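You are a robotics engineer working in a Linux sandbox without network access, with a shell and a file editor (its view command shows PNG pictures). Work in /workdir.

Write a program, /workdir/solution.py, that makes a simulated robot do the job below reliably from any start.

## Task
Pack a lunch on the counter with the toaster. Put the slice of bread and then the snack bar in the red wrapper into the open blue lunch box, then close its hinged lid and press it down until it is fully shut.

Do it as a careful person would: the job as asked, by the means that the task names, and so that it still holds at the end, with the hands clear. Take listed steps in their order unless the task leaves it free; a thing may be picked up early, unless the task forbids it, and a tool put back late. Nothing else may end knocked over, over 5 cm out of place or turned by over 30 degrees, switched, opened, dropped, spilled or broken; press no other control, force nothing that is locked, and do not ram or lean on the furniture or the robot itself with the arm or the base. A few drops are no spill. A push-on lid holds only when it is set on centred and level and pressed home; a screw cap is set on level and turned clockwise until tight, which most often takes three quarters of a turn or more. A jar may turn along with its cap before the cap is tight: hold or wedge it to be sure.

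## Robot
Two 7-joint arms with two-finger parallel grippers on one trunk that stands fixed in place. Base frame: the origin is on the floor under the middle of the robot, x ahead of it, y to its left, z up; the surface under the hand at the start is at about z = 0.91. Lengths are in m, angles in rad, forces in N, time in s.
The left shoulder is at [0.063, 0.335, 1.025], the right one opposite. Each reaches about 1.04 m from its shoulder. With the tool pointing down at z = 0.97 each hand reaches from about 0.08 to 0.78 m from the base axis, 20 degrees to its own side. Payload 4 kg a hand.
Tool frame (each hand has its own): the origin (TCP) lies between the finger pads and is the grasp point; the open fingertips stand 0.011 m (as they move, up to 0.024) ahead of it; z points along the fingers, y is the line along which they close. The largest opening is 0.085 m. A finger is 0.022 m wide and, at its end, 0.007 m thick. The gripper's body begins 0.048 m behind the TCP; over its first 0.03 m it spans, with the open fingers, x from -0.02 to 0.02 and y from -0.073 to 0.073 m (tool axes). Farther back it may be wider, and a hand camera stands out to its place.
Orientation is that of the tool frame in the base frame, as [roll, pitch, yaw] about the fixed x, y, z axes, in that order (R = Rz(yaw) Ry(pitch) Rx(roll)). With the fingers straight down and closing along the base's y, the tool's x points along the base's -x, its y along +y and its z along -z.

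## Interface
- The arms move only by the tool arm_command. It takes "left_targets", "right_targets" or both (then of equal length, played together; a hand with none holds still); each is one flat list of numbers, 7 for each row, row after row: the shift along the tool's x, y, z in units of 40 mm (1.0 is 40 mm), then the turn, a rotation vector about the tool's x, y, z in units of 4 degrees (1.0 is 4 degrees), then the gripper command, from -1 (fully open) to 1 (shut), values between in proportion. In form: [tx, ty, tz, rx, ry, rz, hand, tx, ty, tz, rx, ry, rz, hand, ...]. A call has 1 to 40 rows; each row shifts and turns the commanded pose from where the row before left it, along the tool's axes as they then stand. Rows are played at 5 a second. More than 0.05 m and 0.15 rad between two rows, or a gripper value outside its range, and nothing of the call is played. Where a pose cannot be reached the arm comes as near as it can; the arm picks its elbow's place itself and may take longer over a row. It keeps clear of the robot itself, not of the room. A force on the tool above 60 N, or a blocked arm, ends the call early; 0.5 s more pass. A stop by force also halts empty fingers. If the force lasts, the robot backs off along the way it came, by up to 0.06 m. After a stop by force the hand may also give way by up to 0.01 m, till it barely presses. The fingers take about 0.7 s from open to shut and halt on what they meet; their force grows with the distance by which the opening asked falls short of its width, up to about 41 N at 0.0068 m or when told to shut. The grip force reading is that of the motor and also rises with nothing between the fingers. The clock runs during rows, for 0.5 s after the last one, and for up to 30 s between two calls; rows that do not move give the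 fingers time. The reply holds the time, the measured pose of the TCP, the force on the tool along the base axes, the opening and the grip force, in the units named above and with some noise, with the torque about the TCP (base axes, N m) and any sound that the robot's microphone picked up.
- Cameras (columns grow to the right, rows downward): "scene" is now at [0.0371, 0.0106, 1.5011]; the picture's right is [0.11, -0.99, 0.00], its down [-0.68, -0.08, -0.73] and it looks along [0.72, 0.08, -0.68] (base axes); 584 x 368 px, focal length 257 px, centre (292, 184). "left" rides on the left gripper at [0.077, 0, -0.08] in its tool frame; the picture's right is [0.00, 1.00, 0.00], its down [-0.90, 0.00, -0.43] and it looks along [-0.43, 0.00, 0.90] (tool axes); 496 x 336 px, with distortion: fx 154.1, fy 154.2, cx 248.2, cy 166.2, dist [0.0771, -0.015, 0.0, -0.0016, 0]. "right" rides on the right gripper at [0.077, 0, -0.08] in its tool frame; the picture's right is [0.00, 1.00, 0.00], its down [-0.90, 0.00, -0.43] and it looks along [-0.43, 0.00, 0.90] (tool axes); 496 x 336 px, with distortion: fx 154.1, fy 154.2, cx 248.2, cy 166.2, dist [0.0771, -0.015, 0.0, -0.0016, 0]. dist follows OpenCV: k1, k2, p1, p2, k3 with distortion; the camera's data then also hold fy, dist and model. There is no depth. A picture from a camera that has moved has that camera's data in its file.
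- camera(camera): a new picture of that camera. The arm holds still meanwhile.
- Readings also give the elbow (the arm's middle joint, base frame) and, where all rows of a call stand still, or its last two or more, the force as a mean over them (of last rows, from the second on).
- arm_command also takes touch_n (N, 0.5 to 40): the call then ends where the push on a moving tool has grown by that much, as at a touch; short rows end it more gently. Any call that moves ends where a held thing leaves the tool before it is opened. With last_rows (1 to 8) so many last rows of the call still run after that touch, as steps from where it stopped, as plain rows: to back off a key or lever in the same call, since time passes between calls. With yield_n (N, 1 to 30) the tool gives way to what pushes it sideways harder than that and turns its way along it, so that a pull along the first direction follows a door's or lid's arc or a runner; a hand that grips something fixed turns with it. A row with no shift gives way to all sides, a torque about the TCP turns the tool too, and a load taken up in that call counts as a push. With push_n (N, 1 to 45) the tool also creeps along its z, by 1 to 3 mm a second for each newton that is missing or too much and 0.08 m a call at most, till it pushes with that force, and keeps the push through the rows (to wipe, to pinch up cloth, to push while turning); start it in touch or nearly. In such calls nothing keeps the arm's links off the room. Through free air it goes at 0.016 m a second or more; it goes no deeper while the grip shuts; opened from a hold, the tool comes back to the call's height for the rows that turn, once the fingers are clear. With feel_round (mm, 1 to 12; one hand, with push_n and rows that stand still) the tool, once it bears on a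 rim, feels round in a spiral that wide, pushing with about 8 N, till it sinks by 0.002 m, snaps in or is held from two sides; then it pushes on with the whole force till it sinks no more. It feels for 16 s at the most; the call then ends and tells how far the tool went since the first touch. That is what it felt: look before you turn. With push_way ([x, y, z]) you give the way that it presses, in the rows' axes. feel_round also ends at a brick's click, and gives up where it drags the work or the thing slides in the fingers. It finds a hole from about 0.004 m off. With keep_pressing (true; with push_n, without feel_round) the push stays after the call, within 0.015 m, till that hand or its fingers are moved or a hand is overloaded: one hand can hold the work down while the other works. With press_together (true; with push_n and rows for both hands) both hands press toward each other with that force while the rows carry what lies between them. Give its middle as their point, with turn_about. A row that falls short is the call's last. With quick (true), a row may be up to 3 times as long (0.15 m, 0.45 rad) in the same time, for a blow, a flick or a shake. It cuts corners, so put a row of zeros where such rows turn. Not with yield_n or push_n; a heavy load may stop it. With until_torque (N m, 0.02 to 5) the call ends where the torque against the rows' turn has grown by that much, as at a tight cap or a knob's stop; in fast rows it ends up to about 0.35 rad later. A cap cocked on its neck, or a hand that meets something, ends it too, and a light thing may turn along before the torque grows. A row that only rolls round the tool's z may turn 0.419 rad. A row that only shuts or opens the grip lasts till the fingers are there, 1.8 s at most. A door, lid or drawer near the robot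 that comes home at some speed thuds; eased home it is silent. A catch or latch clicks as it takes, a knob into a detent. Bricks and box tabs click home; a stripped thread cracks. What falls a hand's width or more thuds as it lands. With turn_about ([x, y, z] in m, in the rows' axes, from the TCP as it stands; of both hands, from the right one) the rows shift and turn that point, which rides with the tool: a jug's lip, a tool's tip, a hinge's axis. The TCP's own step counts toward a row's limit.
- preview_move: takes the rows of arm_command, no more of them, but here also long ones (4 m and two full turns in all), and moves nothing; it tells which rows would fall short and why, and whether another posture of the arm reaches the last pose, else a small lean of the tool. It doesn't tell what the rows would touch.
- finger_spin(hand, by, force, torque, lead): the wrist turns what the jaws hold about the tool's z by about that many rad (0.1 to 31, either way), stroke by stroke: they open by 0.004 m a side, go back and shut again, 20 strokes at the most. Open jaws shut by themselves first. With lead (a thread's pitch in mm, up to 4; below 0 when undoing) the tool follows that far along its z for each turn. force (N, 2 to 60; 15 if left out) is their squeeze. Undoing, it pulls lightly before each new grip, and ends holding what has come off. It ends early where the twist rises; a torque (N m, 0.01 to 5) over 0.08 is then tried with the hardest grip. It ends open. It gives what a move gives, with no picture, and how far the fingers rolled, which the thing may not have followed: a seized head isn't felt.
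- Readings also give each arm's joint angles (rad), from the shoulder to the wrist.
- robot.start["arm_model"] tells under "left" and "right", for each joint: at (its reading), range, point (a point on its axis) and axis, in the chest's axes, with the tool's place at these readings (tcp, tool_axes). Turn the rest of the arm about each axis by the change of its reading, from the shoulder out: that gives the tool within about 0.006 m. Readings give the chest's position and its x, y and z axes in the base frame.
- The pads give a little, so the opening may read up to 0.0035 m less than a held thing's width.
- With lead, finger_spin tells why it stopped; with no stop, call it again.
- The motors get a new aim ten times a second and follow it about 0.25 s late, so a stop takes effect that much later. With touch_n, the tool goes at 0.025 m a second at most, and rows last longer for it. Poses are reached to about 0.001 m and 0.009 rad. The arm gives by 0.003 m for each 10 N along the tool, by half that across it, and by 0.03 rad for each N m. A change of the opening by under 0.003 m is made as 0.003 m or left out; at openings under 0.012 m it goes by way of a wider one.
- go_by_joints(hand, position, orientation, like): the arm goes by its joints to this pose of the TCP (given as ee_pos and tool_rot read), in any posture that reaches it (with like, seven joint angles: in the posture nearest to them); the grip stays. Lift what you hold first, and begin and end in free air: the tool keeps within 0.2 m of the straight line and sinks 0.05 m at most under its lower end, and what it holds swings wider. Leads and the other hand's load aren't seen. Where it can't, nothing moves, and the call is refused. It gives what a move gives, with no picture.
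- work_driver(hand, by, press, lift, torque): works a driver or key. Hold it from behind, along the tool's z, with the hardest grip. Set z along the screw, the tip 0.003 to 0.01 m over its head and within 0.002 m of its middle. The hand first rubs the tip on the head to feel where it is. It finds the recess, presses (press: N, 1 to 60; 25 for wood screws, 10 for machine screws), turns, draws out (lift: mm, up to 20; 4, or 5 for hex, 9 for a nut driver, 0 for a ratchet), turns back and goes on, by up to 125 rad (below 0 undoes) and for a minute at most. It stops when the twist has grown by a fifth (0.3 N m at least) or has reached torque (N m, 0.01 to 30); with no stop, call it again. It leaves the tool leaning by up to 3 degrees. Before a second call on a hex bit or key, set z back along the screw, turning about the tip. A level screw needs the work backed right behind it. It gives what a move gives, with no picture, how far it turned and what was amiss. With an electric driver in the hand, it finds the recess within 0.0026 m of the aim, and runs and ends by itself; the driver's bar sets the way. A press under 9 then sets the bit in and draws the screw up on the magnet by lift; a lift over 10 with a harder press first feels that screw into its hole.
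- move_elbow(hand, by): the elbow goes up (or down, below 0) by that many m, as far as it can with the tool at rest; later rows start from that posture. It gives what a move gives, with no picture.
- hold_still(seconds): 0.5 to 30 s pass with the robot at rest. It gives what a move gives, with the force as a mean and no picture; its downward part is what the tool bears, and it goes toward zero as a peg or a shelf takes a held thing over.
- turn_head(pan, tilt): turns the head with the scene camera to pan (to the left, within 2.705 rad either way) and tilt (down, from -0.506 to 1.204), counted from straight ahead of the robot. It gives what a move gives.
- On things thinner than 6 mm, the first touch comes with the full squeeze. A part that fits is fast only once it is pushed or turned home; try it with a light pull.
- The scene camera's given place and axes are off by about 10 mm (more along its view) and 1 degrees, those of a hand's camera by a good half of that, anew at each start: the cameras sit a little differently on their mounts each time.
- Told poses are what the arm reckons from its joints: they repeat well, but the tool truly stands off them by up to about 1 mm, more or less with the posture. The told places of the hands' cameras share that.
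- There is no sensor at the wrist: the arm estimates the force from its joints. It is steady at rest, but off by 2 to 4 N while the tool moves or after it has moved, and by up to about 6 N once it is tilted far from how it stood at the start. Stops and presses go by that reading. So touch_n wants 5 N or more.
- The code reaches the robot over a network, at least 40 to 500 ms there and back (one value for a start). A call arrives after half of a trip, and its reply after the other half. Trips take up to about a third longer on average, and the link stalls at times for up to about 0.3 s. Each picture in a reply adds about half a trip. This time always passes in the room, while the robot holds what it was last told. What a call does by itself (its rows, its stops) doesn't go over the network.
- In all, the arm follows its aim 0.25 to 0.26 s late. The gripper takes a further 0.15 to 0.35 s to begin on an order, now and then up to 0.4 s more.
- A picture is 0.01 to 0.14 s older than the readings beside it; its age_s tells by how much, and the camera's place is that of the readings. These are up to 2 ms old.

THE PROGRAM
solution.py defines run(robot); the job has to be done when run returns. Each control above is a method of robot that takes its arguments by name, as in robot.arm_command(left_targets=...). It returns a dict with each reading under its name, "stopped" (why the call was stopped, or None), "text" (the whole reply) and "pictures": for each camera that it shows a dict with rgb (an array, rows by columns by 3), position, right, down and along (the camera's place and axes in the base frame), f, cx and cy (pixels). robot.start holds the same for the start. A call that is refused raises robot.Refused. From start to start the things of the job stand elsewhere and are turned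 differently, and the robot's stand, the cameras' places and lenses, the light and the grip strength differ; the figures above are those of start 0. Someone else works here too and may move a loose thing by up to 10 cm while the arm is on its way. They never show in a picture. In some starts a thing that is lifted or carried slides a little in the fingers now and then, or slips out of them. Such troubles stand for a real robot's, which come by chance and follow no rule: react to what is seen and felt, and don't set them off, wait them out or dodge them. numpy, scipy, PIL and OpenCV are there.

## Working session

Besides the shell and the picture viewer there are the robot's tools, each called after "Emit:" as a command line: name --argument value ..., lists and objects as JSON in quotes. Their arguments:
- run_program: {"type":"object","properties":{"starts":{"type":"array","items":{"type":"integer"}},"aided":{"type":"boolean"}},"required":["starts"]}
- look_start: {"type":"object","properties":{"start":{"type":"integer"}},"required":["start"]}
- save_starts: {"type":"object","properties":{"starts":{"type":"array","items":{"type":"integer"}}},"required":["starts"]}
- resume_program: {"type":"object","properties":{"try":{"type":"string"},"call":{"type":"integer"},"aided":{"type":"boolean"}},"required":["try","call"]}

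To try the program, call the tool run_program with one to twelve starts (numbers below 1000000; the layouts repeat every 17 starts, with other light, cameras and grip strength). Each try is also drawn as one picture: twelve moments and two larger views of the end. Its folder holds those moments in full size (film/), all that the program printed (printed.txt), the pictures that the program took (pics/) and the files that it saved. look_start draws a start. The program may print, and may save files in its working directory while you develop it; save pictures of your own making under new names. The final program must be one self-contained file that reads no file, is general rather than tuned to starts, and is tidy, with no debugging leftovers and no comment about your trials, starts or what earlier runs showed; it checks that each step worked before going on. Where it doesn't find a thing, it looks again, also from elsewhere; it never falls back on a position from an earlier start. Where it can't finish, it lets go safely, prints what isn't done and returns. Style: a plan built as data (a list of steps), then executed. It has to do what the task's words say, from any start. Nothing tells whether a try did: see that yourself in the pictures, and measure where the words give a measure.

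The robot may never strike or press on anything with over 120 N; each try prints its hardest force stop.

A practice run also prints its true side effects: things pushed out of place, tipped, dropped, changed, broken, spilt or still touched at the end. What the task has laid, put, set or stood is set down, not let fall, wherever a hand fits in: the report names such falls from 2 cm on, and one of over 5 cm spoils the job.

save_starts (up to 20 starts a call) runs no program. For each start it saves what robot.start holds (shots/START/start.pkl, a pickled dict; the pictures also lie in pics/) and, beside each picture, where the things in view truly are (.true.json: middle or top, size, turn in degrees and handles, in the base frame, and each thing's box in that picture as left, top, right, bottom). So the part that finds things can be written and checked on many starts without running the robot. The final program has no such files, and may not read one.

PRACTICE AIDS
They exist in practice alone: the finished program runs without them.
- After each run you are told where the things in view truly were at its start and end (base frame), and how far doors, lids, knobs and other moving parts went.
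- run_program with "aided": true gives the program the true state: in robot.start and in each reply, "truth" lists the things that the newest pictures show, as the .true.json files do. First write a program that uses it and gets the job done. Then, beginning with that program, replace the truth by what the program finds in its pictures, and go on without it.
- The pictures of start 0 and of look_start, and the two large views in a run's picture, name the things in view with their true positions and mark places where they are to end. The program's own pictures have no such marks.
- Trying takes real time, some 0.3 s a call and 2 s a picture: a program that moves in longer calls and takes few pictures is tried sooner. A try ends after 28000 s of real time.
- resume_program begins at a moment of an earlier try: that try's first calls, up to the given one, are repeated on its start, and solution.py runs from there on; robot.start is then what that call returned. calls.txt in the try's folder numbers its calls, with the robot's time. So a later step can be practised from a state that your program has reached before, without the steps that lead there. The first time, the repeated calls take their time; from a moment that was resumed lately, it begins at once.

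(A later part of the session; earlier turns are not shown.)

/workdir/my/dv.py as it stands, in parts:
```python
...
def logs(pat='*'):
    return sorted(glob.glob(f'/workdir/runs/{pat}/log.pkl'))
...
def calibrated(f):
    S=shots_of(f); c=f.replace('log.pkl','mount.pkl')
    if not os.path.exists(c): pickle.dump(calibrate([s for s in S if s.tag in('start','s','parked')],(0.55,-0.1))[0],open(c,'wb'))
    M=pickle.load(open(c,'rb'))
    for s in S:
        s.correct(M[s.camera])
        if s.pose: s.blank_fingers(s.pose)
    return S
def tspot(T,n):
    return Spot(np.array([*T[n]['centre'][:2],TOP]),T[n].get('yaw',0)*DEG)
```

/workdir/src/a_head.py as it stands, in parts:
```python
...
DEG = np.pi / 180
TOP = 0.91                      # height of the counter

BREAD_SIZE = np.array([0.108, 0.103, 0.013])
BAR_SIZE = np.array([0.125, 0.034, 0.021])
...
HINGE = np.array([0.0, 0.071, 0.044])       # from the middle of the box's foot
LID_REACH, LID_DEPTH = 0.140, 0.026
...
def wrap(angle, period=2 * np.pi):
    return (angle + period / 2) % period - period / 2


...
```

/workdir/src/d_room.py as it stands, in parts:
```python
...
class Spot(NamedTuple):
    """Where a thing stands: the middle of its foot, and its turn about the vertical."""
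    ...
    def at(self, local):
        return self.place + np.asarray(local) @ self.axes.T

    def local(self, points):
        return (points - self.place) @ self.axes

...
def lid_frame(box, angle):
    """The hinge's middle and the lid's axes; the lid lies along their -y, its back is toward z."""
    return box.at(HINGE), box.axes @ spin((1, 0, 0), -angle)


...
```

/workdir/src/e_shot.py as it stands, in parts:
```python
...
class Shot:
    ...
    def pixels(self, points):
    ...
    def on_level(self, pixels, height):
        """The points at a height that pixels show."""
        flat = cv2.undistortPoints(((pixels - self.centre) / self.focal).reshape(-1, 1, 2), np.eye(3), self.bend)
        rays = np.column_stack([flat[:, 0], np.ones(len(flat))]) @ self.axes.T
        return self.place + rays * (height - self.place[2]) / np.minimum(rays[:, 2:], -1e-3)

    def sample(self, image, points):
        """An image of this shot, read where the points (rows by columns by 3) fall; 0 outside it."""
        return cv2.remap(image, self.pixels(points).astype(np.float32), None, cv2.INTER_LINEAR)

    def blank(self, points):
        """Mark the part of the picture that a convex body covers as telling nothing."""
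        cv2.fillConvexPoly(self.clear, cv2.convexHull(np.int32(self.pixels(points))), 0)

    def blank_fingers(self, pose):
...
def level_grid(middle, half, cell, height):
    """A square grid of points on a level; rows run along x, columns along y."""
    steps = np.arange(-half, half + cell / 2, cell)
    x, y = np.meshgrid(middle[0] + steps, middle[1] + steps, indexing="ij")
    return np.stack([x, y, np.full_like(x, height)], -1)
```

View /workdir/my/z.png

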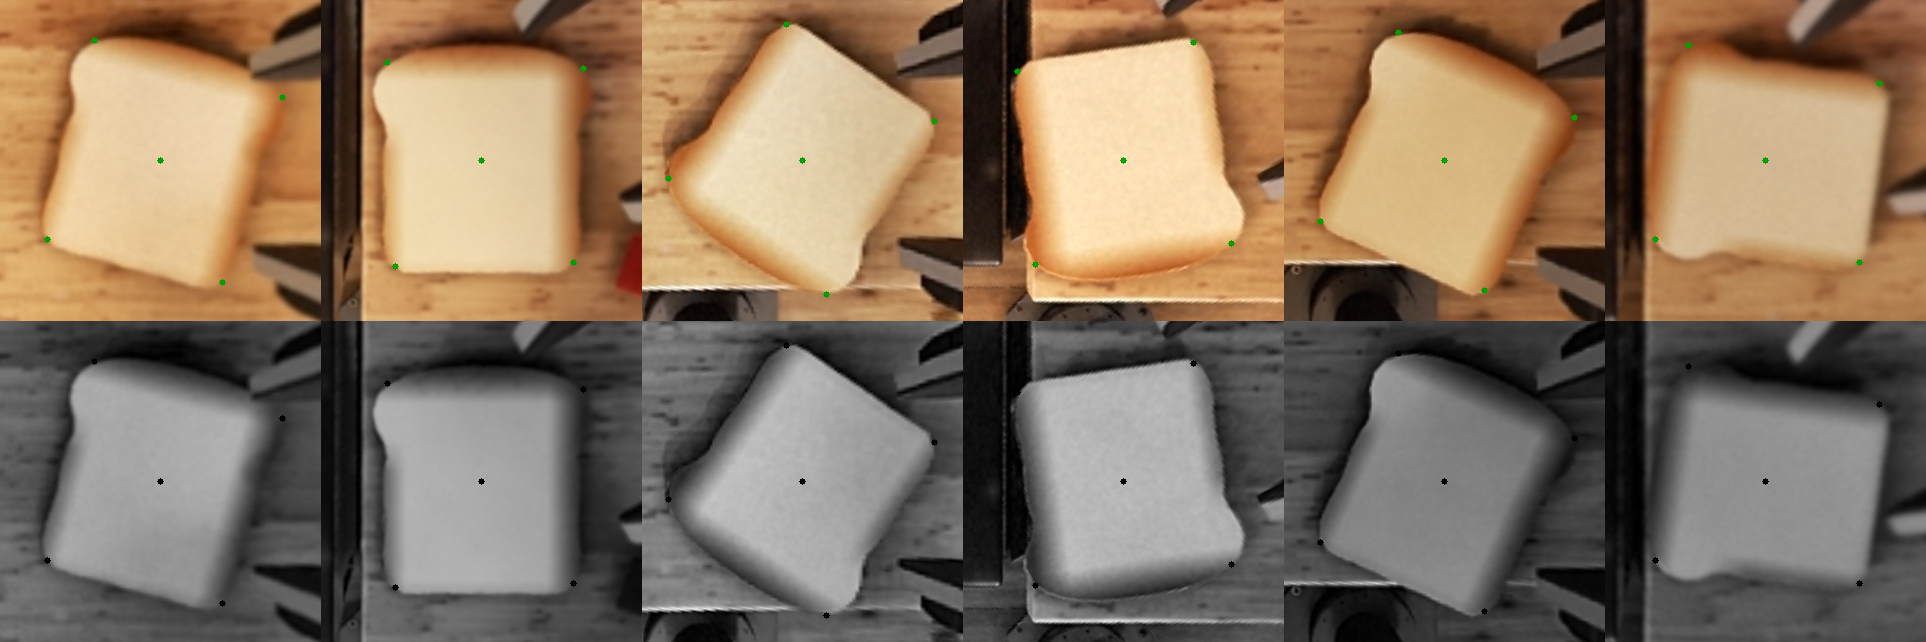

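```bash
cd /workdir/src; sed -i 's/BREAD_SIZE = np.array(\[0.108, 0.103, 0.013\])/BREAD_SIZE = np.array([0.113, 0.106, 0.013])/' a_head.py
cat > g_find.py <<'E'

# ---------------------------------------------------------------- finding things

def rounded(half_x, half_y, radius, height):
    """The outline of a rectangle with round corners, at a height."""
    angles = np.arange(4)[:, None] * np.pi / 2 + np.linspace(0, np.pi / 2, 4)
    middles = np.array([[1, 1], [-1, 1], [-1, -1], [1, -1]])[:, None] * (half_x - radius, half_y - radius)
    flat = (middles + radius * np.stack([np.cos(angles), np.sin(angles)], -1)).reshape(-1, 2)
    return np.column_stack([flat, np.full(len(flat), height)])


# Shapes, as the corners of convex parts. The bread's x points to its domed end; its pale crumb lies off-centre.
TRAY = np.vstack([rounded(0.097, 0.061, 0.018, 0), rounded(0.104, 0.068, 0.02, 0.043)])
LID = np.vstack([rounded(0.104, 0.068, 0.02, 0), rounded(0.100, 0.064, 0.02, LID_DEPTH)]) - (0, HINGE[1], 0)
BAR = np.vstack([rounded(0.062, 0.017, 0.001, 0.0105), rounded(0.05, 0.014, 0.001, 0.021),
                 rounded(0.05, 0.014, 0.001, 0)])
CRUMB = [rounded(0.050, 0.042, 0.007, BREAD_SIZE[2]) + (-0.005, 0.0025, 0),
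         rounded(0.012, 0.012, 0.011, BREAD_SIZE[2]) + (0.033, 0.041, 0)]
TOASTER = np.vstack([rounded(0.135, 0.085, 0.04, 0), rounded(0.13, 0.08, 0.04, 0.18)])


def box_shape(spot, lid):
    hinge, axes = lid_frame(spot, lid)
    return [spot.at(TRAY), hinge + LID @ axes.T]


def standing(x, y, yaw, rise=0.0):
    return Spot(np.array([x, y, TOP + rise]), float(wrap(yaw)))


def ramp(x, low, high):
    return np.clip((x - low) / (high - low), 0, 1).astype(np.float32)


def channels(shot):
    return cv2.split(cv2.GaussianBlur(shot.rgb.astype(np.float32), (0, 0), 0.7))


def blueness(shot):
    red, green, blue = channels(shot)
    return ramp((blue - np.maximum(red, green)) / (blue + red + 20), 0.02, 0.12)


def redness(shot):
    red, green, blue = channels(shot)
    return ramp((red - 2 * green + blue) / (red + green + 20), 0.12, 0.3) * (red > 1.3 * blue)


def greenness(shot):
    red, green, blue = channels(shot)
    return ramp((green - red) / (green + red + 20), -0.05, -0.01) * (green > 1.5 * blue + 10)


def darkness(shot):
    return ramp(channels(shot)[0], 120, 80) * (1 - blueness(shot))


def paleness(shot):
    """The share of blue in warm, light colours: higher on crumb than on crust or wood."""
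    red, green, blue = channels(shot)
    return blue / (red + 10) * ((red > 70) & (red > blue) & (green > blue))


def outlines(mask):
    return cv2.findContours(np.uint8(mask), cv2.RETR_EXTERNAL, cv2.CHAIN_APPROX_SIMPLE)[0]


def filled(outline, like):
    return cv2.drawContours(np.zeros(like.shape, np.float32), [outline], -1, 1, -1)


def patches(shot, mask, height, corner, least, most):
    """(place, outline) of each patch of a mask that lies over the counter or hob and has a fitting area."""
    found = []
    for outline in outlines(mask * shot.clear):
        if cv2.contourArea(outline) > 20:
            moments = cv2.moments(np.float32(shot.on_level(np.float64(outline[:, 0]), height)[:, :2]))
            if least < moments["m00"] < most:
                place = np.array([moments["m10"] / moments["m00"], moments["m01"] / moments["m00"], TOP])
                x, y, _ = corner.local(place)
                if -0.03 < x < 0.6 and -0.62 < y < 0.3:
                    found.append((place, outline))
    return found


class Match(NamedTuple):
    """A fitted shape, with how well it covers its mask and how much of it is in view."""
    spot: Spot = None
    overlap: float = 0.0
    in_view: float = 0.0
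    lid: float = None


class Evidence:
    """Masks of a thing in some shots, against which shapes are scored."""

    def __init__(self, shots, masks):
        self.views = [(shot, mask * shot.clear) for shot, mask in zip(shots, masks)]

    def score(self, parts):
        """Intersection over union of a shape's silhouette and the masks, and the share of it in view."""
        both = either = drawn = whole = 0.0
        for shot, mask in self.views:
            canvas = np.zeros(mask.shape, np.uint8)
            for part in parts:
                hull = cv2.convexHull(np.int32(np.round(shot.pixels(part) * 16)))
                cv2.fillConvexPoly(canvas, hull, 1, cv2.LINE_8, 4)
                whole += cv2.contourArea(hull) / 256
            canvas &= shot.clear
            count = cv2.countNonZero(canvas)
            common = cv2.mean(mask, canvas)[0] * count
            both, either, drawn = both + common, either + count + cv2.sumElems(mask)[0] - common, drawn + count
        return both / max(either, 1), drawn / max(whole, 1)

    def fit(self, shape, guesses, steps, tries=1):
        """The parameters with which a shape covers the masks best, and its score then."""
        def misfit(scaled):
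            return -self.score(shape(*(scaled * steps)))[0]

        def polish(scaled, size):
            simplex = scaled + size * np.vstack([np.zeros(len(steps)), np.eye(len(steps))])
            return minimize(misfit, scaled, method="Nelder-Mead",
                            options=dict(initial_simplex=simplex, xatol=size / 12, fatol=1, maxfev=150))

        ranked = sorted(np.array(guesses) / steps, key=misfit)[:tries]
        best = polish(min((polish(guess, 1.0) for guess in ranked), key=lambda r: r.fun).x, 0.3).x * steps
        return best, *self.score(shape(*best))


def find_corner(shots, middle):
    """The counter's front left corner: two straight edges that all shots show in the same place."""
    cell, steps = 0.002, np.arange(-0.45, 0.451, 0.002)
    best = (-np.inf, None)
    flat = level_grid((0, 0), 0.45, cell, 0)
    images = [np.dstack([np.log(shot.rgb.astype(np.float32) + 20), cv2.erode(shot.clear, None, borderValue=0)])
              for shot in shots]
    for yaw in np.arange(-6, 6.1, 1.0) * DEG:
        frame, fronts, sides = standing(*middle[:2], yaw), [], []
        views = [shot.sample(image, frame.at(flat)) for shot, image in zip(shots, images)]
        for view in views:
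            band = view[:, np.abs(steps) < 0.22]
            seen = band[2:, :, 3] * band[:-2, :, 3] > 0.99
            change = np.linalg.norm(band[2:, :, :3] - band[:-2, :, :3], axis=-1)
            fronts.append((np.minimum(change, 0.35) * seen).sum(1) / (seen.sum(1) + 30))
        front = np.mean(np.sqrt(fronts), 0) * (steps[1:-1] < 0)
        row = front.argmax() + 1
        for view in views:
            band = view[row + 10:row + 150]
            seen = band[:, 2:, 3] * band[:, :-2, 3] > 0.99
            sides.append((np.clip(band[:, :-2, 0] - band[:, 2:, 0], 0, 1) * seen).sum(0) / (seen.sum(0) + 30))
        side = np.mean(sides, 0) * (steps[1:-1] > 0)
        if front.max() + side.max() > best[0]:
            best = (front.max() + side.max(), Spot(frame.at((steps[row], steps[side.argmax() + 1], 0)), yaw))
    return best[1]


def find_toaster(shots, corner):
    """The big dark block on the counter."""
    masks = []
    for shot in shots:
        over_counter = corner.at(list(product((0.1, 0.6), (-0.6, -0.03), (0, 0.19))))
        zone = filled(cv2.convexHull(np.int32(shot.pixels(over_counter))), shot.clear)
        masks.append(darkness(shot) * zone)
    guesses = [corner.at((x, y, 0))[:2] for x in np.arange(0.15, 0.5, 0.04) for y in np.arange(-0.55, -0.1, 0.04)]
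    best, *score = Evidence(shots, masks).fit(lambda x, y: [standing(x, y, corner.yaw).at(TOASTER)],
                                              guesses, np.array([0.02, 0.02]))
    return Match(standing(*best, corner.yaw), *score)


def find_fruit(shot, corner):
    found = patches(shot, greenness(shot) > 0.5, TOP + 0.023, corner, 0.0006, 0.008)
    found = [(place, outline) for place, outline in found if corner.local(place)[1] < 0]
    return Spot(max(found, key=lambda patch: cv2.contourArea(patch[1]))[0], 0.0) if found else None


def find_box(shots, corner, near, lids):
    """The box, searched round a spot or (None) everywhere; with several lid angles, the angle is fitted too."""
    masks, places = [], []
    for shot in shots:
        blue = blueness(shot)
        found = patches(shot, blue > 0.5, TOP + 0.05, corner, 0.002, 1.0)
        places += [place for place, _ in found]
        masks.append(sum((filled(outline, blue) for _, outline in found), np.zeros_like(blue)))
    if not places:
        return Match()
    if near:
        guesses = [(*near.place[:2], near.yaw, lid) for lid in lids]
    else:
        offsets = np.array(list(product(np.arange(-0.09, 0.1, 0.03), repeat=2)))
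        guesses = [(*place, yaw * DEG, lid) for place in np.median(places, 0)[:2] + offsets
                   for yaw in range(0, 360, 20) for lid in lids[:2]]
    free = 4 if len(lids) > 1 else 3
    best, *score = Evidence(shots, masks).fit(
        lambda x, y, yaw, lid=lids[0]: box_shape(standing(x, y, yaw), lid),
        np.array(guesses)[:, :free], np.array([0.01, 0.01, 6 * DEG, 6 * DEG])[:free], 2 if near else 5)
    return Match(standing(*best[:3]), *score, best[3] if free == 4 else lids[0])


def find_bar(shot, corner, rise=0.0):
    red = cv2.morphologyEx(np.uint8(redness(shot) > 0.5), cv2.MORPH_CLOSE, np.ones((3, 3), np.uint8))
    matches = [Match()]
    for place, outline in patches(shot, red, TOP + rise + 0.012, corner, 0.0015, 0.01):
        best, *score = Evidence([shot], [filled(cv2.convexHull(outline), red)]).fit(
            lambda x, y, yaw: [standing(x, y, yaw, rise).at(BAR)],
            [(*place[:2], yaw * DEG) for yaw in range(0, 180, 10)], np.array([0.005, 0.005, 5 * DEG]))
        matches.append(Match(standing(*best, rise), *score))
    return max(matches, key=lambda match: match.overlap)


def find_bread(shot, corner, rise=0.0):
    pale, tried, matches = paleness(shot), [], [Match()]

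    def paler_than(level):
        mask = cv2.morphologyEx(np.uint8(pale > level), cv2.MORPH_OPEN, np.ones((5, 5), np.uint8))
        return patches(shot, mask, TOP + rise + BREAD_SIZE[2], corner, 0.004, 0.013)

    for level in np.arange(0.8, 0.35, -0.04):
        for place, outline in paler_than(level):
            if any(np.linalg.norm(place - other) < 0.03 for other in tried):
                continue
            tried.append(place)
            patch = filled(outline, pale)
            crumb = np.median(pale[patch > 0])
            mask = ramp(pale, 0.78 * crumb, 0.9 * crumb) * cv2.dilate(patch, np.ones((9, 9), np.uint8))
            best, *score = Evidence([shot], [mask]).fit(
                lambda x, y, yaw: [standing(x, y, yaw, rise).at(part) for part in CRUMB],
                [(*standing(*place[:2], yaw).at((0.005, -0.003, 0))[:2], yaw) for yaw in np.arange(0, 360, 15) * DEG],
                np.array([0.005, 0.005, 5 * DEG]), 6)
            matches.append(Match(standing(*best, rise), *score))
    return max(matches, key=lambda match: match.overlap)

E
cd ../my; cat >> dv.py <<'E'
def tbread(T):
    t=T['slice of bread']; return Spot(np.array([*t['centre'][:2],TOP]),0)
def tcorner(T):
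    k=T['toaster browning dial']['centre']; return np.array([k[0]-0.571,k[1]+0.28,0]).round(2)
def err(m,T,n,per=2*np.pi):
    sp=getattr(m,'spot',m)
    if sp is None: return '-'
    t=tspot(T,n); d=(sp.place-t.place)*1000
    if n=='slice of bread': d=d@sp.axes
    if n=='lunch box': d=d@t.axes
    return f"({d[0]:.1f} {d[1]:.1f} {wrap(sp.yaw-t.yaw,per)/DEG:.1f}d"+(f" o{m.overlap:.2f} v{m.in_view:.2f})" if hasattr(m,'spot') else ')')
E
cat > t4.py <<'E'
from dv import *
for f in logs(sys.argv[1] if len(sys.argv)>1 else '*'):
    S=calibrated(f); T=S[-1].truth; d=tcorner(T)
    sv=[s for s in S if s.tag in('s','parked')]
    t=time.time(); C=find_corner([s for s in S if s.tag in('start','s','parked')],np.array([0.55,-0.1])); t1=time.time()-t
    print(f[-20:],'corner',C.place-d,C.yaw/DEG,round(t1,1),'toaster',err(find_toaster([s for s in sv],C),T,'toaster',np.pi/2),err(find_toaster([s for s in sv if s.camera=='scene'],C),T,'toaster',np.pi/2),end=' ')
    b=find_box(sv,C,None,[105*DEG]); print('box',err(b,T,'lunch box'))
    for s in S[2:]:
        print('  ',s.tag[:3],s.camera[0],'box',err(find_box([s],C,b.spot,[105*DEG]),T,'lunch box'),'bar',err(find_bar(s,C),T,'snack bar',np.pi),'bread',err(find_bread(s,C),T,'slice of bread'),'lime',err(find_fruit(s,C),T,'lime')[:-7])
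E
python3 t4.py
```

```text
015_start102/log.pkl corner [0.328 0.16  0.91 ] 0.0 2.3 toaster (7.0 -5.7 0.0d o0.41 v0.12) (10.7 1.9 0.0d o0.70 v1.02) box (-2.0 2.0 -0.5d o0.92 v0.44)
   sta s box (-3.7 1.3 -2.4d o0.90 v1.06) bar (1.0 0.8 1.0d o0.92 v1.08) bread (2.3 0.2 -13.1d o0.86 v1.02) lime (-0.2 -4.5
   s r box (1.9 0.9 0.4d o0.89 v0.44) bar (2.0 -1.2 0.1d o0.94 v1.05) bread (134.4 130.5 -81.2d o0.69 v1.00) lime (0.2 -5.3
   s r box (-1.7 -0.3 -0.1d o0.97 v0.19) bar (3.3 -2.0 0.8d o0.90 v1.07) bread (0.3 0.2 -13.5d o0.85 v1.00) lime (-1.0 -6.0
   par s box (-4.7 2.2 -2.4d o0.90 v1.05) bar (0.7 -0.0 1.5d o0.92 v1.09) bread (2.4 -0.6 -14.0d o0.87 v1.02) lime (1.2 -5.6
   s l box (-0.1 0.2 -1.0d o0.91 v1.02) bar (2.7 -1.0 1.2d o0.96 v0.43) bread (7.8 -17.8 95.6d o0.70 v1.00) lime 
   s l box (-1.6 1.8 1.5d o0.97 v0.18) bar (4.0 -0.6 -1.4d o0.91 v1.08) bread (1.6 -0.4 -14.1d o0.91 v1.00) lime (-0.8 -9.5
   s l box (-1.6 3.2 -0.2d o0.93 v1.03) bar (2.3 -0.3 -0.3d o0.94 v1.06) bread (-310.9 282.5 129.1d o0.84 v0.67) lime (-3.3 -10.9
   bre l box (-2.1 -0.9 1.3d o0.97 v0.26) bar - bread (2.7 0.1 -11.9d o0.81 v0.98) lime 
   bar l box - bar (1.1 0.3 -0.2d o0.94 v1.04) bread (179.4 57.5 -67.4d o0.75 v0.64) lime 
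015_start105/log.pkl corner [0.33  0.162 0.91 ] 0.0 2.6 toaster (2.0 -3.2 0.0d o0.44 v0.08) (7.3 -0.4 0.0d o0.67 v1.02) box (2.0 0.5 0.5d o0.96 v0.31)
   sta s box (4.4 -3.0 0.2d o0.94 v0.62) bar (-0.3 0.5 -0.6d o0.94 v1.12) bread (1.3 2.0 1.9d o0.90 v1.03) lime (-2.5 -1.8
   s r box (3.0 -0.3 -1.5d o0.97 v0.02) bar - bread (468.3 94.0 -91.2d o0.64 v1.04) lime (-2.5 -2.4
   s r box (1.8 -0.1 0.9d o0.96 v1.02) bar (1.4 0.3 1.4d o0.91 v1.09) bread (-2.5 2.2 0.6d o0.83 v1.00) lime (-2.2 -3.5
   par s box (4.8 -2.9 1.9d o0.94 v0.61) bar (-0.6 1.1 0.0d o0.93 v1.10) bread (1.5 2.0 1.7d o0.89 v1.03) lime (-2.1 -1.8
   s l box (1.0 -0.3 0.7d o0.96 v1.03) bar (1.5 0.2 0.1d o0.93 v1.04) bread (1.4 2.6 1.2d o0.93 v1.01) lime 
   s l box (2.5 0.3 0.5d o0.96 v1.02) bar (2.4 0.9 0.7d o0.91 v1.08) bread (1.6 2.5 1.0d o0.84 v1.00) lime (-2.1 -2.9
   s l box (2.6 1.4 1.0d o0.97 v0.62) bar (2.3 0.7 1.0d o0.93 v1.05) bread (-0.1 2.9 0.7d o0.97 v0.56) lime (7.9 -2.4
   bre l box (0.2 -2.7 -2.2d o0.97 v0.09) bar (1.5 2.2 0.1d o0.98 v0.67) bread (-0.3 0.1 1.4d o0.92 v0.98) lime 
   bar l box (-4.1 -5.4 -0.7d o0.98 v0.00) bar (0.6 0.5 0.5d o0.94 v1.05) bread (-0.2 1.5 -0.3d o0.96 v0.29) lime (-6.3 -12.5
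   box l box (-3.0 1.3 -1.8d o0.96 v0.96) bar - bread (74.9 -370.3 69.9d o0.60 v0.98) lime (-10.0 -16.7
016_start109/log.pkl corner [0.328 0.16  0.91 ] 0.0 2.3 toaster (7.3 -1.4 0.0d o0.48 v0.14) (12.5 4.6 0.0d o0.61 v1.03) box (-1.1 -1.5 0.0d o0.96 v0.39)
   sta s box (-2.9 -1.6 -0.6d o0.94 v1.04) bar (1.1 0.1 2.6d o0.92 v1.08) bread (0.6 1.4 147.7d o0.93 v1.00) lime (1.1 -0.4
   s r box - bar (1.6 -0.4 0.3d o0.95 v1.04) bread (187.3 162.3 -112.4d o0.84 v1.01) lime (1.1 -1.8
   s r box (-1.6 -3.2 0.9d o0.97 v0.29) bar (1.6 1.8 0.7d o0.93 v1.07) bread (1.1 -0.3 146.3d o0.87 v1.00) lime (0.3 0.6
   par s box (-3.0 -1.6 -0.6d o0.94 v1.04) bar (1.2 0.3 2.6d o0.92 v1.08) bread (-0.2 1.3 146.0d o0.93 v1.00) lime (1.1 -0.4
   s l box (0.5 -1.1 0.1d o0.95 v1.03) bar (0.7 -1.3 0.2d o0.96 v0.78) bread (-1.3 2.4 146.3d o0.92 v0.99) lime 
   s l box (-0.7 -1.4 1.3d o0.98 v0.28) bar (1.1 0.1 2.1d o0.94 v1.08) bread (0.8 2.5 144.8d o0.87 v1.00) lime (0.4 -1.8
   s l box (0.1 -3.0 -0.4d o0.96 v0.97) bar (1.4 -0.3 1.1d o0.93 v1.08) bread (-0.0 2.1 146.1d o0.86 v0.98) lime (0.6 -2.3
   bre l box (0.1 -3.9 2.4d o0.97 v0.30) bar (-12.0 29.7 6.4d o0.81 v0.68) bread (-0.4 0.4 145.8d o0.92 v0.99) lime 
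   bar l box - bar (0.2 0.7 1.1d o0.94 v1.05) bread (-193.6 105.7 173.9d o0.63 v1.00) lime (-2.2 -4.6
   box l box (-1.1 0.8 0.6d o0.97 v0.72) bar - bread (-0.8 1.4 146.0d o0.93 v0.53) lime 
016_start110/log.pkl corner [0.3335 0.1647 0.91  ] -1.0 2.3 toaster (5.3 -3.2 -1.0d o0.52 v0.17) (7.1 -0.3 -1.0d o0.63 v1.02) box (1.8 0.6 -0.5d o0.97 v0.04)
   sta s box (2.4 0.6 1.4d o0.89 v0.86) bar (-1.7 -0.5 0.5d o0.91 v1.08) bread (-1.0 0.9 -171.4d o0.94 v1.01) lime (-2.2 -1.9
   s r box - bar (-0.6 1.0 0.8d o0.90 v1.07) bread (283.2 -23.5 -92.2d o0.63 v0.99) lime (-2.3 -1.7
   s r box (2.2 0.6 0.3d o0.96 v0.55) bar (-0.3 0.1 0.1d o0.94 v1.05) bread (-0.9 -0.5 -169.9d o0.93 v1.01) lime (-2.0 -3.9
   par s box (3.0 0.1 1.3d o0.95 v0.86) bar (-2.0 -0.6 0.9d o0.91 v1.07) bread (-1.1 0.4 -171.6d o0.94 v1.01) lime (-2.2 -1.8
   s l box (1.7 0.5 -0.6d o0.96 v1.02) bar - bread (-3.0 -1.7 -170.2d o0.92 v0.86) lime 
   s l box (1.9 1.1 -0.6d o0.98 v0.72) bar (0.3 -0.5 1.5d o0.93 v1.04) bread (0.3 0.7 -170.6d o0.95 v0.96) lime (-1.8 -6.3
   s l box (1.9 0.8 -0.4d o0.97 v0.18) bar - bread (-261.9 439.3 163.6d o0.73 v1.03) lime (-2.6 -1.1
   bre l box (4.5 -6.2 0.7d o0.99 v0.03) bar - bread (-1.4 1.8 -170.8d o0.87 v0.99) lime 
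   bar l box - bar (-0.7 0.2 0.5d o0.94 v1.04) bread (358.4 -51.6 -90.0d o0.49 v0.92) lime (0.2 -1.4
   box l box (0.8 1.8 -0.3d o0.94 v0.92) bar - bread (-286.2 299.4 -157.1d o0.75 v0.99) lime 
016_start111/log.pkl corner [0.328 0.16  0.91 ] 0.0 2.0 toaster (4.1 1.5 0.0d o0.46 v0.17) (2.2 4.0 0.0d o0.50 v1.03) box (-1.0 0.1 -0.5d o0.95 v0.32)
   sta s box (-1.9 -0.2 -0.6d o0.93 v1.04) bar (-1.6 -0.1 -0.9d o0.94 v1.09) bread (2.0 0.8 -21.7d o0.88 v1.02) lime (-1.6 -1.9
   s r box - bar (0.9 0.3 -0.4d o0.92 v1.04) bread (287.3 -177.6 13.6d o0.63 v0.71) lime (-0.7 -2.1
   s r box (-1.5 0.2 1.0d o0.97 v0.42) bar (-0.1 -0.8 -0.6d o0.91 v1.10) bread (0.3 1.3 -22.8d o0.90 v1.00) lime (-1.3 -2.6
   par s box (-1.6 -0.3 -0.6d o0.94 v1.04) bar (-1.9 -0.5 -0.8d o0.94 v1.09) bread (0.8 1.6 -24.9d o0.89 v1.02) lime (-1.5 -1.7
   s l box (-0.7 0.3 -0.7d o0.93 v1.03) bar (0.6 -0.4 -1.1d o0.93 v1.07) bread (0.5 2.5 -23.4d o0.91 v1.00) lime 
   s l box (-1.1 -0.0 1.0d o0.97 v0.26) bar (-0.0 -0.4 0.2d o0.91 v1.09) bread (-1.0 1.5 -26.1d o0.90 v1.00) lime (-1.3 -4.0
   s l box (-0.8 -0.5 -0.6d o0.94 v0.54) bar (-0.1 -0.9 -0.6d o0.92 v1.08) bread (-0.4 2.3 -23.7d o0.97 v0.72) lime (-1.5 -4.2
   bre l box (-0.4 1.0 -0.8d o0.97 v0.14) bar - bread (-0.8 0.7 -24.8d o0.86 v0.98) lime 
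   bar l box (-1.3 0.5 -1.2d o0.97 v0.00) bar (0.2 -0.1 -0.3d o0.93 v1.05) bread (-86.3 -94.2 34.3d o0.73 v0.98) lime (-6.7 -8.8
   box l box (0.0 1.8 -0.1d o0.97 v0.73) bar - bread (-1.1 -0.0 -23.1d o0.93 v0.34) lime 
016_start113/log.pkl corner [0.328 0.162 0.91 ] 0.0 2.2 toaster (2.6 0.8 0.0d o0.36 v0.14) (-1.5 2.6 0.0d o0.49 v1.02) box (-0.7 0.5 0.7d o0.94 v0.43)
   sta s box (-2.3 1.6 -0.4d o0.95 v1.04) bar (-1.6 0.9 1.9d o0.94 v1.08) bread (-0.6 -0.4 81.7d o0.92 v1.02) lime (-2.0 -2.0
   s r box (0.2 -1.9 1.0d o0.90 v0.09) bar (0.3 2.3 0.0d o0.92 v1.08) bread (223.3 -100.4 -81.8d o0.73 v1.01) lime (-1.9 -2.7
   s r box (-0.8 1.2 0.6d o0.98 v0.30) bar (0.0 0.9 0.5d o0.93 v1.07) bread (0.6 0.9 81.9d o0.93 v1.01) lime (-1.5 -3.9
   par s box (-1.7 2.0 -0.6d o0.95 v1.04) bar (-1.5 0.6 1.9d o0.94 v1.08) bread (-0.6 -0.4 81.6d o0.92 v1.01) lime (-1.7 -1.9
   s l box (0.2 0.3 -0.5d o0.93 v1.03) bar - bread (-0.3 0.7 82.4d o0.92 v1.02) lime 
   s l box (-1.0 1.1 1.1d o0.97 v0.25) bar (0.5 1.6 1.5d o0.93 v1.05) bread (-0.1 1.1 81.8d o0.93 v1.00) lime (-2.4 -4.8
   s l box (-0.7 2.6 -0.1d o0.95 v1.02) bar (-1.3 3.0 -1.5d o0.82 v0.86) bread (-0.0 0.1 83.6d o0.94 v0.43) lime (-2.8 -6.7
   bre l box - bar - bread (-1.5 1.1 81.5d o0.93 v0.97) lime 
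   bar l box - bar (1.0 1.1 1.2d o0.93 v1.05) bread (-339.5 105.2 90.5d o0.71 v0.49) lime (-1.7 -5.4
   box l box (-1.6 2.1 0.3d o0.97 v0.70) bar - bread (-2.1 1.7 82.3d o0.97 v0.44) lime 
```

```bash
cd /workdir/src; python3 - <<'E'
s=open('g_find.py').read()
a=s.index("    def score(self, parts):"); b=s.index("    def fit(self")
s=s[:a]+'''    def overlap(self, parts):
        """Intersection over union of a shape's silhouette and the masks."""
        both = either = 0.0
        for shot, mask in self.views:
            canvas = shot.silhouette(parts) & shot.clear
            drawn = cv2.countNonZero(canvas)
            common = cv2.mean(mask, canvas)[0] * drawn
            both, either = both + common, either + drawn + cv2.sumElems(mask)[0] - common
        return both / max(either, 1)

'''+s[b:]
s=s.replace("return -self.score(shape(*(scaled * steps)))[0]","return -self.overlap(shape(*(scaled * steps)))")
s=s.replace("        return best, *self.score(shape(*best))","        parts = shape(*best)\n        return best, self.overlap(parts), max(shot.share_in_view(parts[0]) for shot, _ in self.views)")
s=s.replace("covers the masks best, and its score then.","covers the masks best, its overlap and its share in view.")
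a=s.index("def find_corner"); b=s.index("def find_toaster")
s=s[:a]+'''def find_corner(shots, middle):
    """The counter's front left corner: two straight edges that all shots show in the same place."""
    steps = np.arange(-0.45, 0.451, 0.002)
    flat = level_grid((0, 0), 0.45, 0.002, 0)
    images = [np.dstack([np.log(shot.rgb.astype(np.float32) + 20), cv2.erode(shot.clear, None, borderValue=0)])
              for shot in shots]

    def peak(strengths, wanted):
        profile = np.convolve(np.mean(strengths, 0), [0.25, 0.5, 0.25], "same") * wanted
        i = int(np.clip(profile.argmax(), 1, len(profile) - 2))
        before, top, after = profile[i - 1:i + 2]
        return top, i + 1, steps[i + 1] + 0.001 * (after - before) / (2 * top - before - after + 1e-9)

    def edges(yaw):
        frame, fronts, sides = standing(*middle[:2], yaw), [], []
        views = [shot.sample(image, frame.at(flat)) for shot, image in zip(shots, images)]
        for view in views:
            band = view[:, np.abs(steps) < 0.22]
            seen = band[2:, :, 3] * band[:-2, :, 3] > 0.99
            change = np.linalg.norm(band[2:, :, :3] - band[:-2, :, :3], axis=-1)
            fronts.append(np.sqrt((change * seen).sum(1) / (seen.sum(1) + 30)))
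        front, row, x = peak(fronts, steps[1:-1] < 0)
        for view in views:
            band = view[row + 10:row + 220]
            seen = band[:, 2:, 3] * band[:, :-2, 3] > 0.99
            sides.append(((band[:, :-2, 0] - band[:, 2:, 0]) * seen).sum(0) / (seen.sum(0) + 30))
        side, _, y = peak(sides, steps[1:-1] > 0)
        return front + side, Spot(frame.at((x, y, 0)), yaw)

    return max(map(edges, np.arange(-6, 6.1, 1.0) * DEG), key=lambda found: found[0])[1]


'''+s[b:]
a=s.index("def find_bread")
s=s[:a]+'''def find_bread(shot, corner, rise=0.0):
    pale, found = paleness(shot), []
    for level in np.arange(0.4, 0.8, 0.03):
        mask = cv2.morphologyEx(np.uint8(pale > level), cv2.MORPH_OPEN, np.ones((5, 5), np.uint8))
        for place, outline in patches(shot, mask, TOP + rise + BREAD_SIZE[2], corner, 0.004, 0.012):
            patch = filled(outline, pale)
            inner, outer = (cv2.dilate(patch, np.ones((size, size), np.uint8)) for size in (5, 13))
            ring = pale[(outer > inner) & (shot.clear > 0)]
            if len(ring):
                found.append((np.percentile(pale[patch > 0], 20) / (np.percentile(ring, 80) + 0.01), place, patch))
    contrast, place, patch = max(found, key=lambda candidate: candidate[0], default=(0, None, None))
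    if contrast < 1.15:
        return Match()
    crumb = np.median(pale[patch > 0])
    mask = ramp(pale, 0.74 * crumb, 0.86 * crumb) * cv2.dilate(patch, np.ones((7, 7), np.uint8))
    best, *score = Evidence([shot], [mask]).fit(
        lambda x, y, yaw: [standing(x, y, yaw, rise).at(part) for part in CRUMB],
        [(*standing(*place[:2], yaw).at((0.005, -0.003, 0))[:2], yaw) for yaw in np.arange(0, 360, 15) * DEG],
        np.array([0.005, 0.005, 5 * DEG]), 6)
    return Match(standing(*best, rise), *score)

'''
s=s.replace("+ (-0.005, 0.0025, 0)","+ (-0.005, 0.003, 0)")
open('g_find.py','w').write(s)
s=open('e_shot.py').read()
s=s.replace('''    def blank(self, points):
        """Mark the part of the picture that a convex body covers as telling nothing."""
        cv2.fillConvexPoly(self.clear, cv2.convexHull(np.int32(self.pixels(points))), 0)
''','''    def silhouette(self, parts):
        """The pixels that convex parts, each given by its corners, cover."""
        canvas = np.zeros(self.clear.shape, np.uint8)
        for part in parts:
            cv2.fillConvexPoly(canvas, cv2.convexHull(np.int32(np.round(self.pixels(part) * 16))), 1, cv2.LINE_8, 4)
        return canvas

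    def share_in_view(self, points):
        return float(self.sample(self.clear * 255, points[None]).mean() / 255)

    def blank(self, points):
        """Mark the part of the picture that a convex body covers as telling nothing."""
        self.clear &= 1 - self.silhouette([points])
''')
open('e_shot.py','w').write(s)
E
cd ../my; cat > t4.py <<'E'
from dv import *
for f in logs(sys.argv[1] if len(sys.argv)>1 else '*'):
    S=calibrated(f); T=S[-1].truth; d=tcorner(T)
    C=find_corner([s for s in S if s.tag in('start','s','parked')],np.array([0.55,-0.1]))
    print(f[-20:],'corner',C.place-d,C.yaw/DEG)
    print('  ',' '.join(err(find_bread(s,C),T,'slice of bread').replace('o0','').replace('v','') for s in S))
E
python3 t4.py
```

```text
015_start102/log.pkl corner [0.3286 0.1592 0.91  ] 0.0
   (1.4 1.0 -13.0d .93 1.00) (2.5 -1.1 -14.2d .93 1.00) (-426.7 -318.3 106.5d .39 1.00) (-178.1 33.1 68.2d .41 1.00) (-232.3 -86.1 -116.9d .59 1.00) (1.3 -0.1 -15.2d .94 1.00) (2.0 -0.4 -15.9d .94 1.00) (2.1 -1.3 -13.6d .94 1.00) (1.4 -0.7 -14.2d .95 1.00) (1.1 0.4 -13.3d .95 0.88) -
015_start105/log.pkl corner [0.3266 0.1609 0.91  ] 0.0
   (1.1 0.5 -0.3d .95 1.00) (0.4 2.0 0.6d .96 1.00) (0.5 0.8 2.2d .93 1.00) (584.9 -289.5 -21.9d .46 1.00) (-160.1 -123.1 -130.8d .51 1.00) (1.3 1.3 1.7d .93 1.00) (0.7 1.6 0.3d .95 1.00) (-163.4 -124.8 -131.0d .55 1.00) (-0.1 1.0 0.1d .98 0.50) (-0.2 -0.1 0.6d .96 1.00) (-0.1 0.2 -0.1d .97 0.50) -
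016_start109/log.pkl corner [0.2243 0.16   0.91  ] 0.0
   (1.6 -1.7 148.1d .94 1.00) (0.6 0.3 145.5d .95 1.00) (0.3 0.7 147.4d .96 1.00) - (1.4 -0.9 146.5d .96 1.00) (0.8 0.9 147.4d .96 1.00) (-0.4 2.6 147.2d .95 1.00) (0.7 1.3 146.3d .95 1.00) (1.0 0.8 147.0d .96 1.00) (0.4 -0.5 146.8d .96 1.00) - (-1.5 -0.1 145.8d .98 0.50)
016_start110/log.pkl corner [0.3265 0.1608 0.91  ] 0.0
   (-0.2 0.2 -171.3d .96 1.00) (380.0 162.9 27.7d .43 1.00) (-0.1 -0.6 -171.6d .96 1.00) - (-176.2 -46.8 -119.9d .54 0.75) (-0.3 -0.4 -172.0d .96 1.00) (-178.2 -60.6 -123.4d .58 0.75) (-177.7 -82.6 -129.9d .61 1.00) - (182.1 206.7 -18.8d .61 0.50) - -
016_start111/log.pkl corner [0.3278 0.1588 0.91  ] 0.0
   (0.6 0.8 -24.8d .92 1.00) (-0.8 0.6 -24.4d .88 1.00) (-172.9 -56.3 51.1d .28 1.00) - (0.3 0.8 -22.8d .93 1.00) (-182.7 -71.7 49.5d .27 1.00) (0.6 0.2 -24.8d .94 1.00) (-0.6 0.4 -23.5d .93 1.00) (-0.1 0.8 -23.7d .97 0.75) (-0.2 0.2 -23.5d .89 1.00) - (0.2 -0.1 -23.1d .95 0.50)
016_start113/log.pkl corner [0.3273 0.1618 0.91  ] 0.0
   (-0.5 -0.2 82.7d .94 1.00) (346.3 113.7 42.4d .54 1.00) (-0.6 -0.3 81.7d .95 1.00) - (0.6 0.2 82.0d .95 1.00) (-0.6 -0.7 82.2d .95 1.00) (-0.1 -0.1 83.7d .95 1.00) (-1.1 0.0 82.6d .95 1.00) (-0.9 -0.4 83.0d .97 0.50) (-0.6 0.0 83.0d .95 1.00) - (-1.1 -0.5 82.3d .98 0.50)
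```

```bash
cd /workdir/src; python3 - <<'E'
s=open('g_find.py').read()
s=s.replace('''            fronts.append(np.sqrt((change * seen).sum(1) / (seen.sum(1) + 30)))
''','''            fronts.append(np.log(0.02 + ((np.minimum(change, 0.5) * seen).sum(1) + 1) / (seen.sum(1) + 20)) + 4)
''')
a=s.index("    contrast, place, patch = max(found")
s=s[:a]+'''    tried, matches = [], [Match()]
    for contrast, place, patch in sorted(found, key=lambda candidate: -candidate[0]):
        if contrast < 1.15 or any(np.linalg.norm(place - other) < 0.04 for other in tried):
            continue
        tried.append(place)
        crumb = np.median(pale[patch > 0])
        mask = ramp(pale, 0.74 * crumb, 0.86 * crumb) * cv2.dilate(patch, np.ones((7, 7), np.uint8))
        guesses = [(*standing(*place[:2], yaw).at((0.005, -0.003, 0))[:2], yaw) for yaw in np.arange(0, 360, 15) * DEG]
        best, *score = Evidence([shot], [mask]).fit(
            lambda x, y, yaw: [standing(x, y, yaw, rise).at(part) for part in CRUMB],
            guesses, np.array([0.005, 0.005, 5 * DEG]), 6)
        matches.append(Match(standing(*best, rise), *score))
    return max(matches, key=lambda match: match.overlap)

'''
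open('g_find.py','w').write(s)
E
cd ../my; cat > t4.py <<'E'
from dv import *
for f in logs(sys.argv[1] if len(sys.argv)>1 else '*'):
    S=calibrated(f); T=S[-1].truth; d=tcorner(T)
    C=find_corner([s for s in S if s.tag in('start','s','parked')],np.array([0.55,-0.1]))
    out=[]
    for s in S:
        m=find_bread(s,C); e=np.linalg.norm(m.spot.place-tbread(T).place)*1000 if m.spot else -1
        out.append(f'{e:.0f}:{m.overlap:.2f}')
    print(f[-20:-8],'corner',(C.place-d)[:2],C.yaw/DEG,' '.join(out))
E
python3 t4.py
```

```text
015_start102 corner [0.3296 0.1592] 0.0 2:0.93 3:0.93 2:0.93 181:0.41 1:0.93 1:0.94 2:0.94 3:0.94 2:0.95 1:0.95 -1:0.00
015_start105 corner [0.3277 0.1609] 0.0 1:0.95 2:0.96 1:0.93 653:0.46 2:0.80 2:0.93 2:0.95 2:0.94 1:0.98 0:0.96 0:0.97 -1:0.00
016_start109 corner [0.3287 0.1604] 0.0 2:0.94 1:0.95 1:0.96 -1:0.00 2:0.96 1:0.96 3:0.95 1:0.95 1:0.96 1:0.96 -1:0.00 1:0.98
016_start110 corner [0.3271 0.1608] 0.0 0:0.96 0:0.96 1:0.96 -1:0.00 1:0.96 1:0.96 1:0.96 0:0.97 -1:0.00 1:0.96 -1:0.00 -1:0.00
016_start111 corner [0.3287 0.1588] 0.0 1:0.92 1:0.88 1:0.93 -1:0.00 1:0.93 1:0.93 1:0.94 1:0.93 1:0.97 0:0.89 -1:0.00 0:0.95
016_start113 corner [0.329  0.1618] 0.0 1:0.94 1:0.95 1:0.95 -1:0.00 1:0.95 1:0.95 0:0.95 1:0.95 1:0.97 1:0.95 -1:0.00 1:0.98
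```

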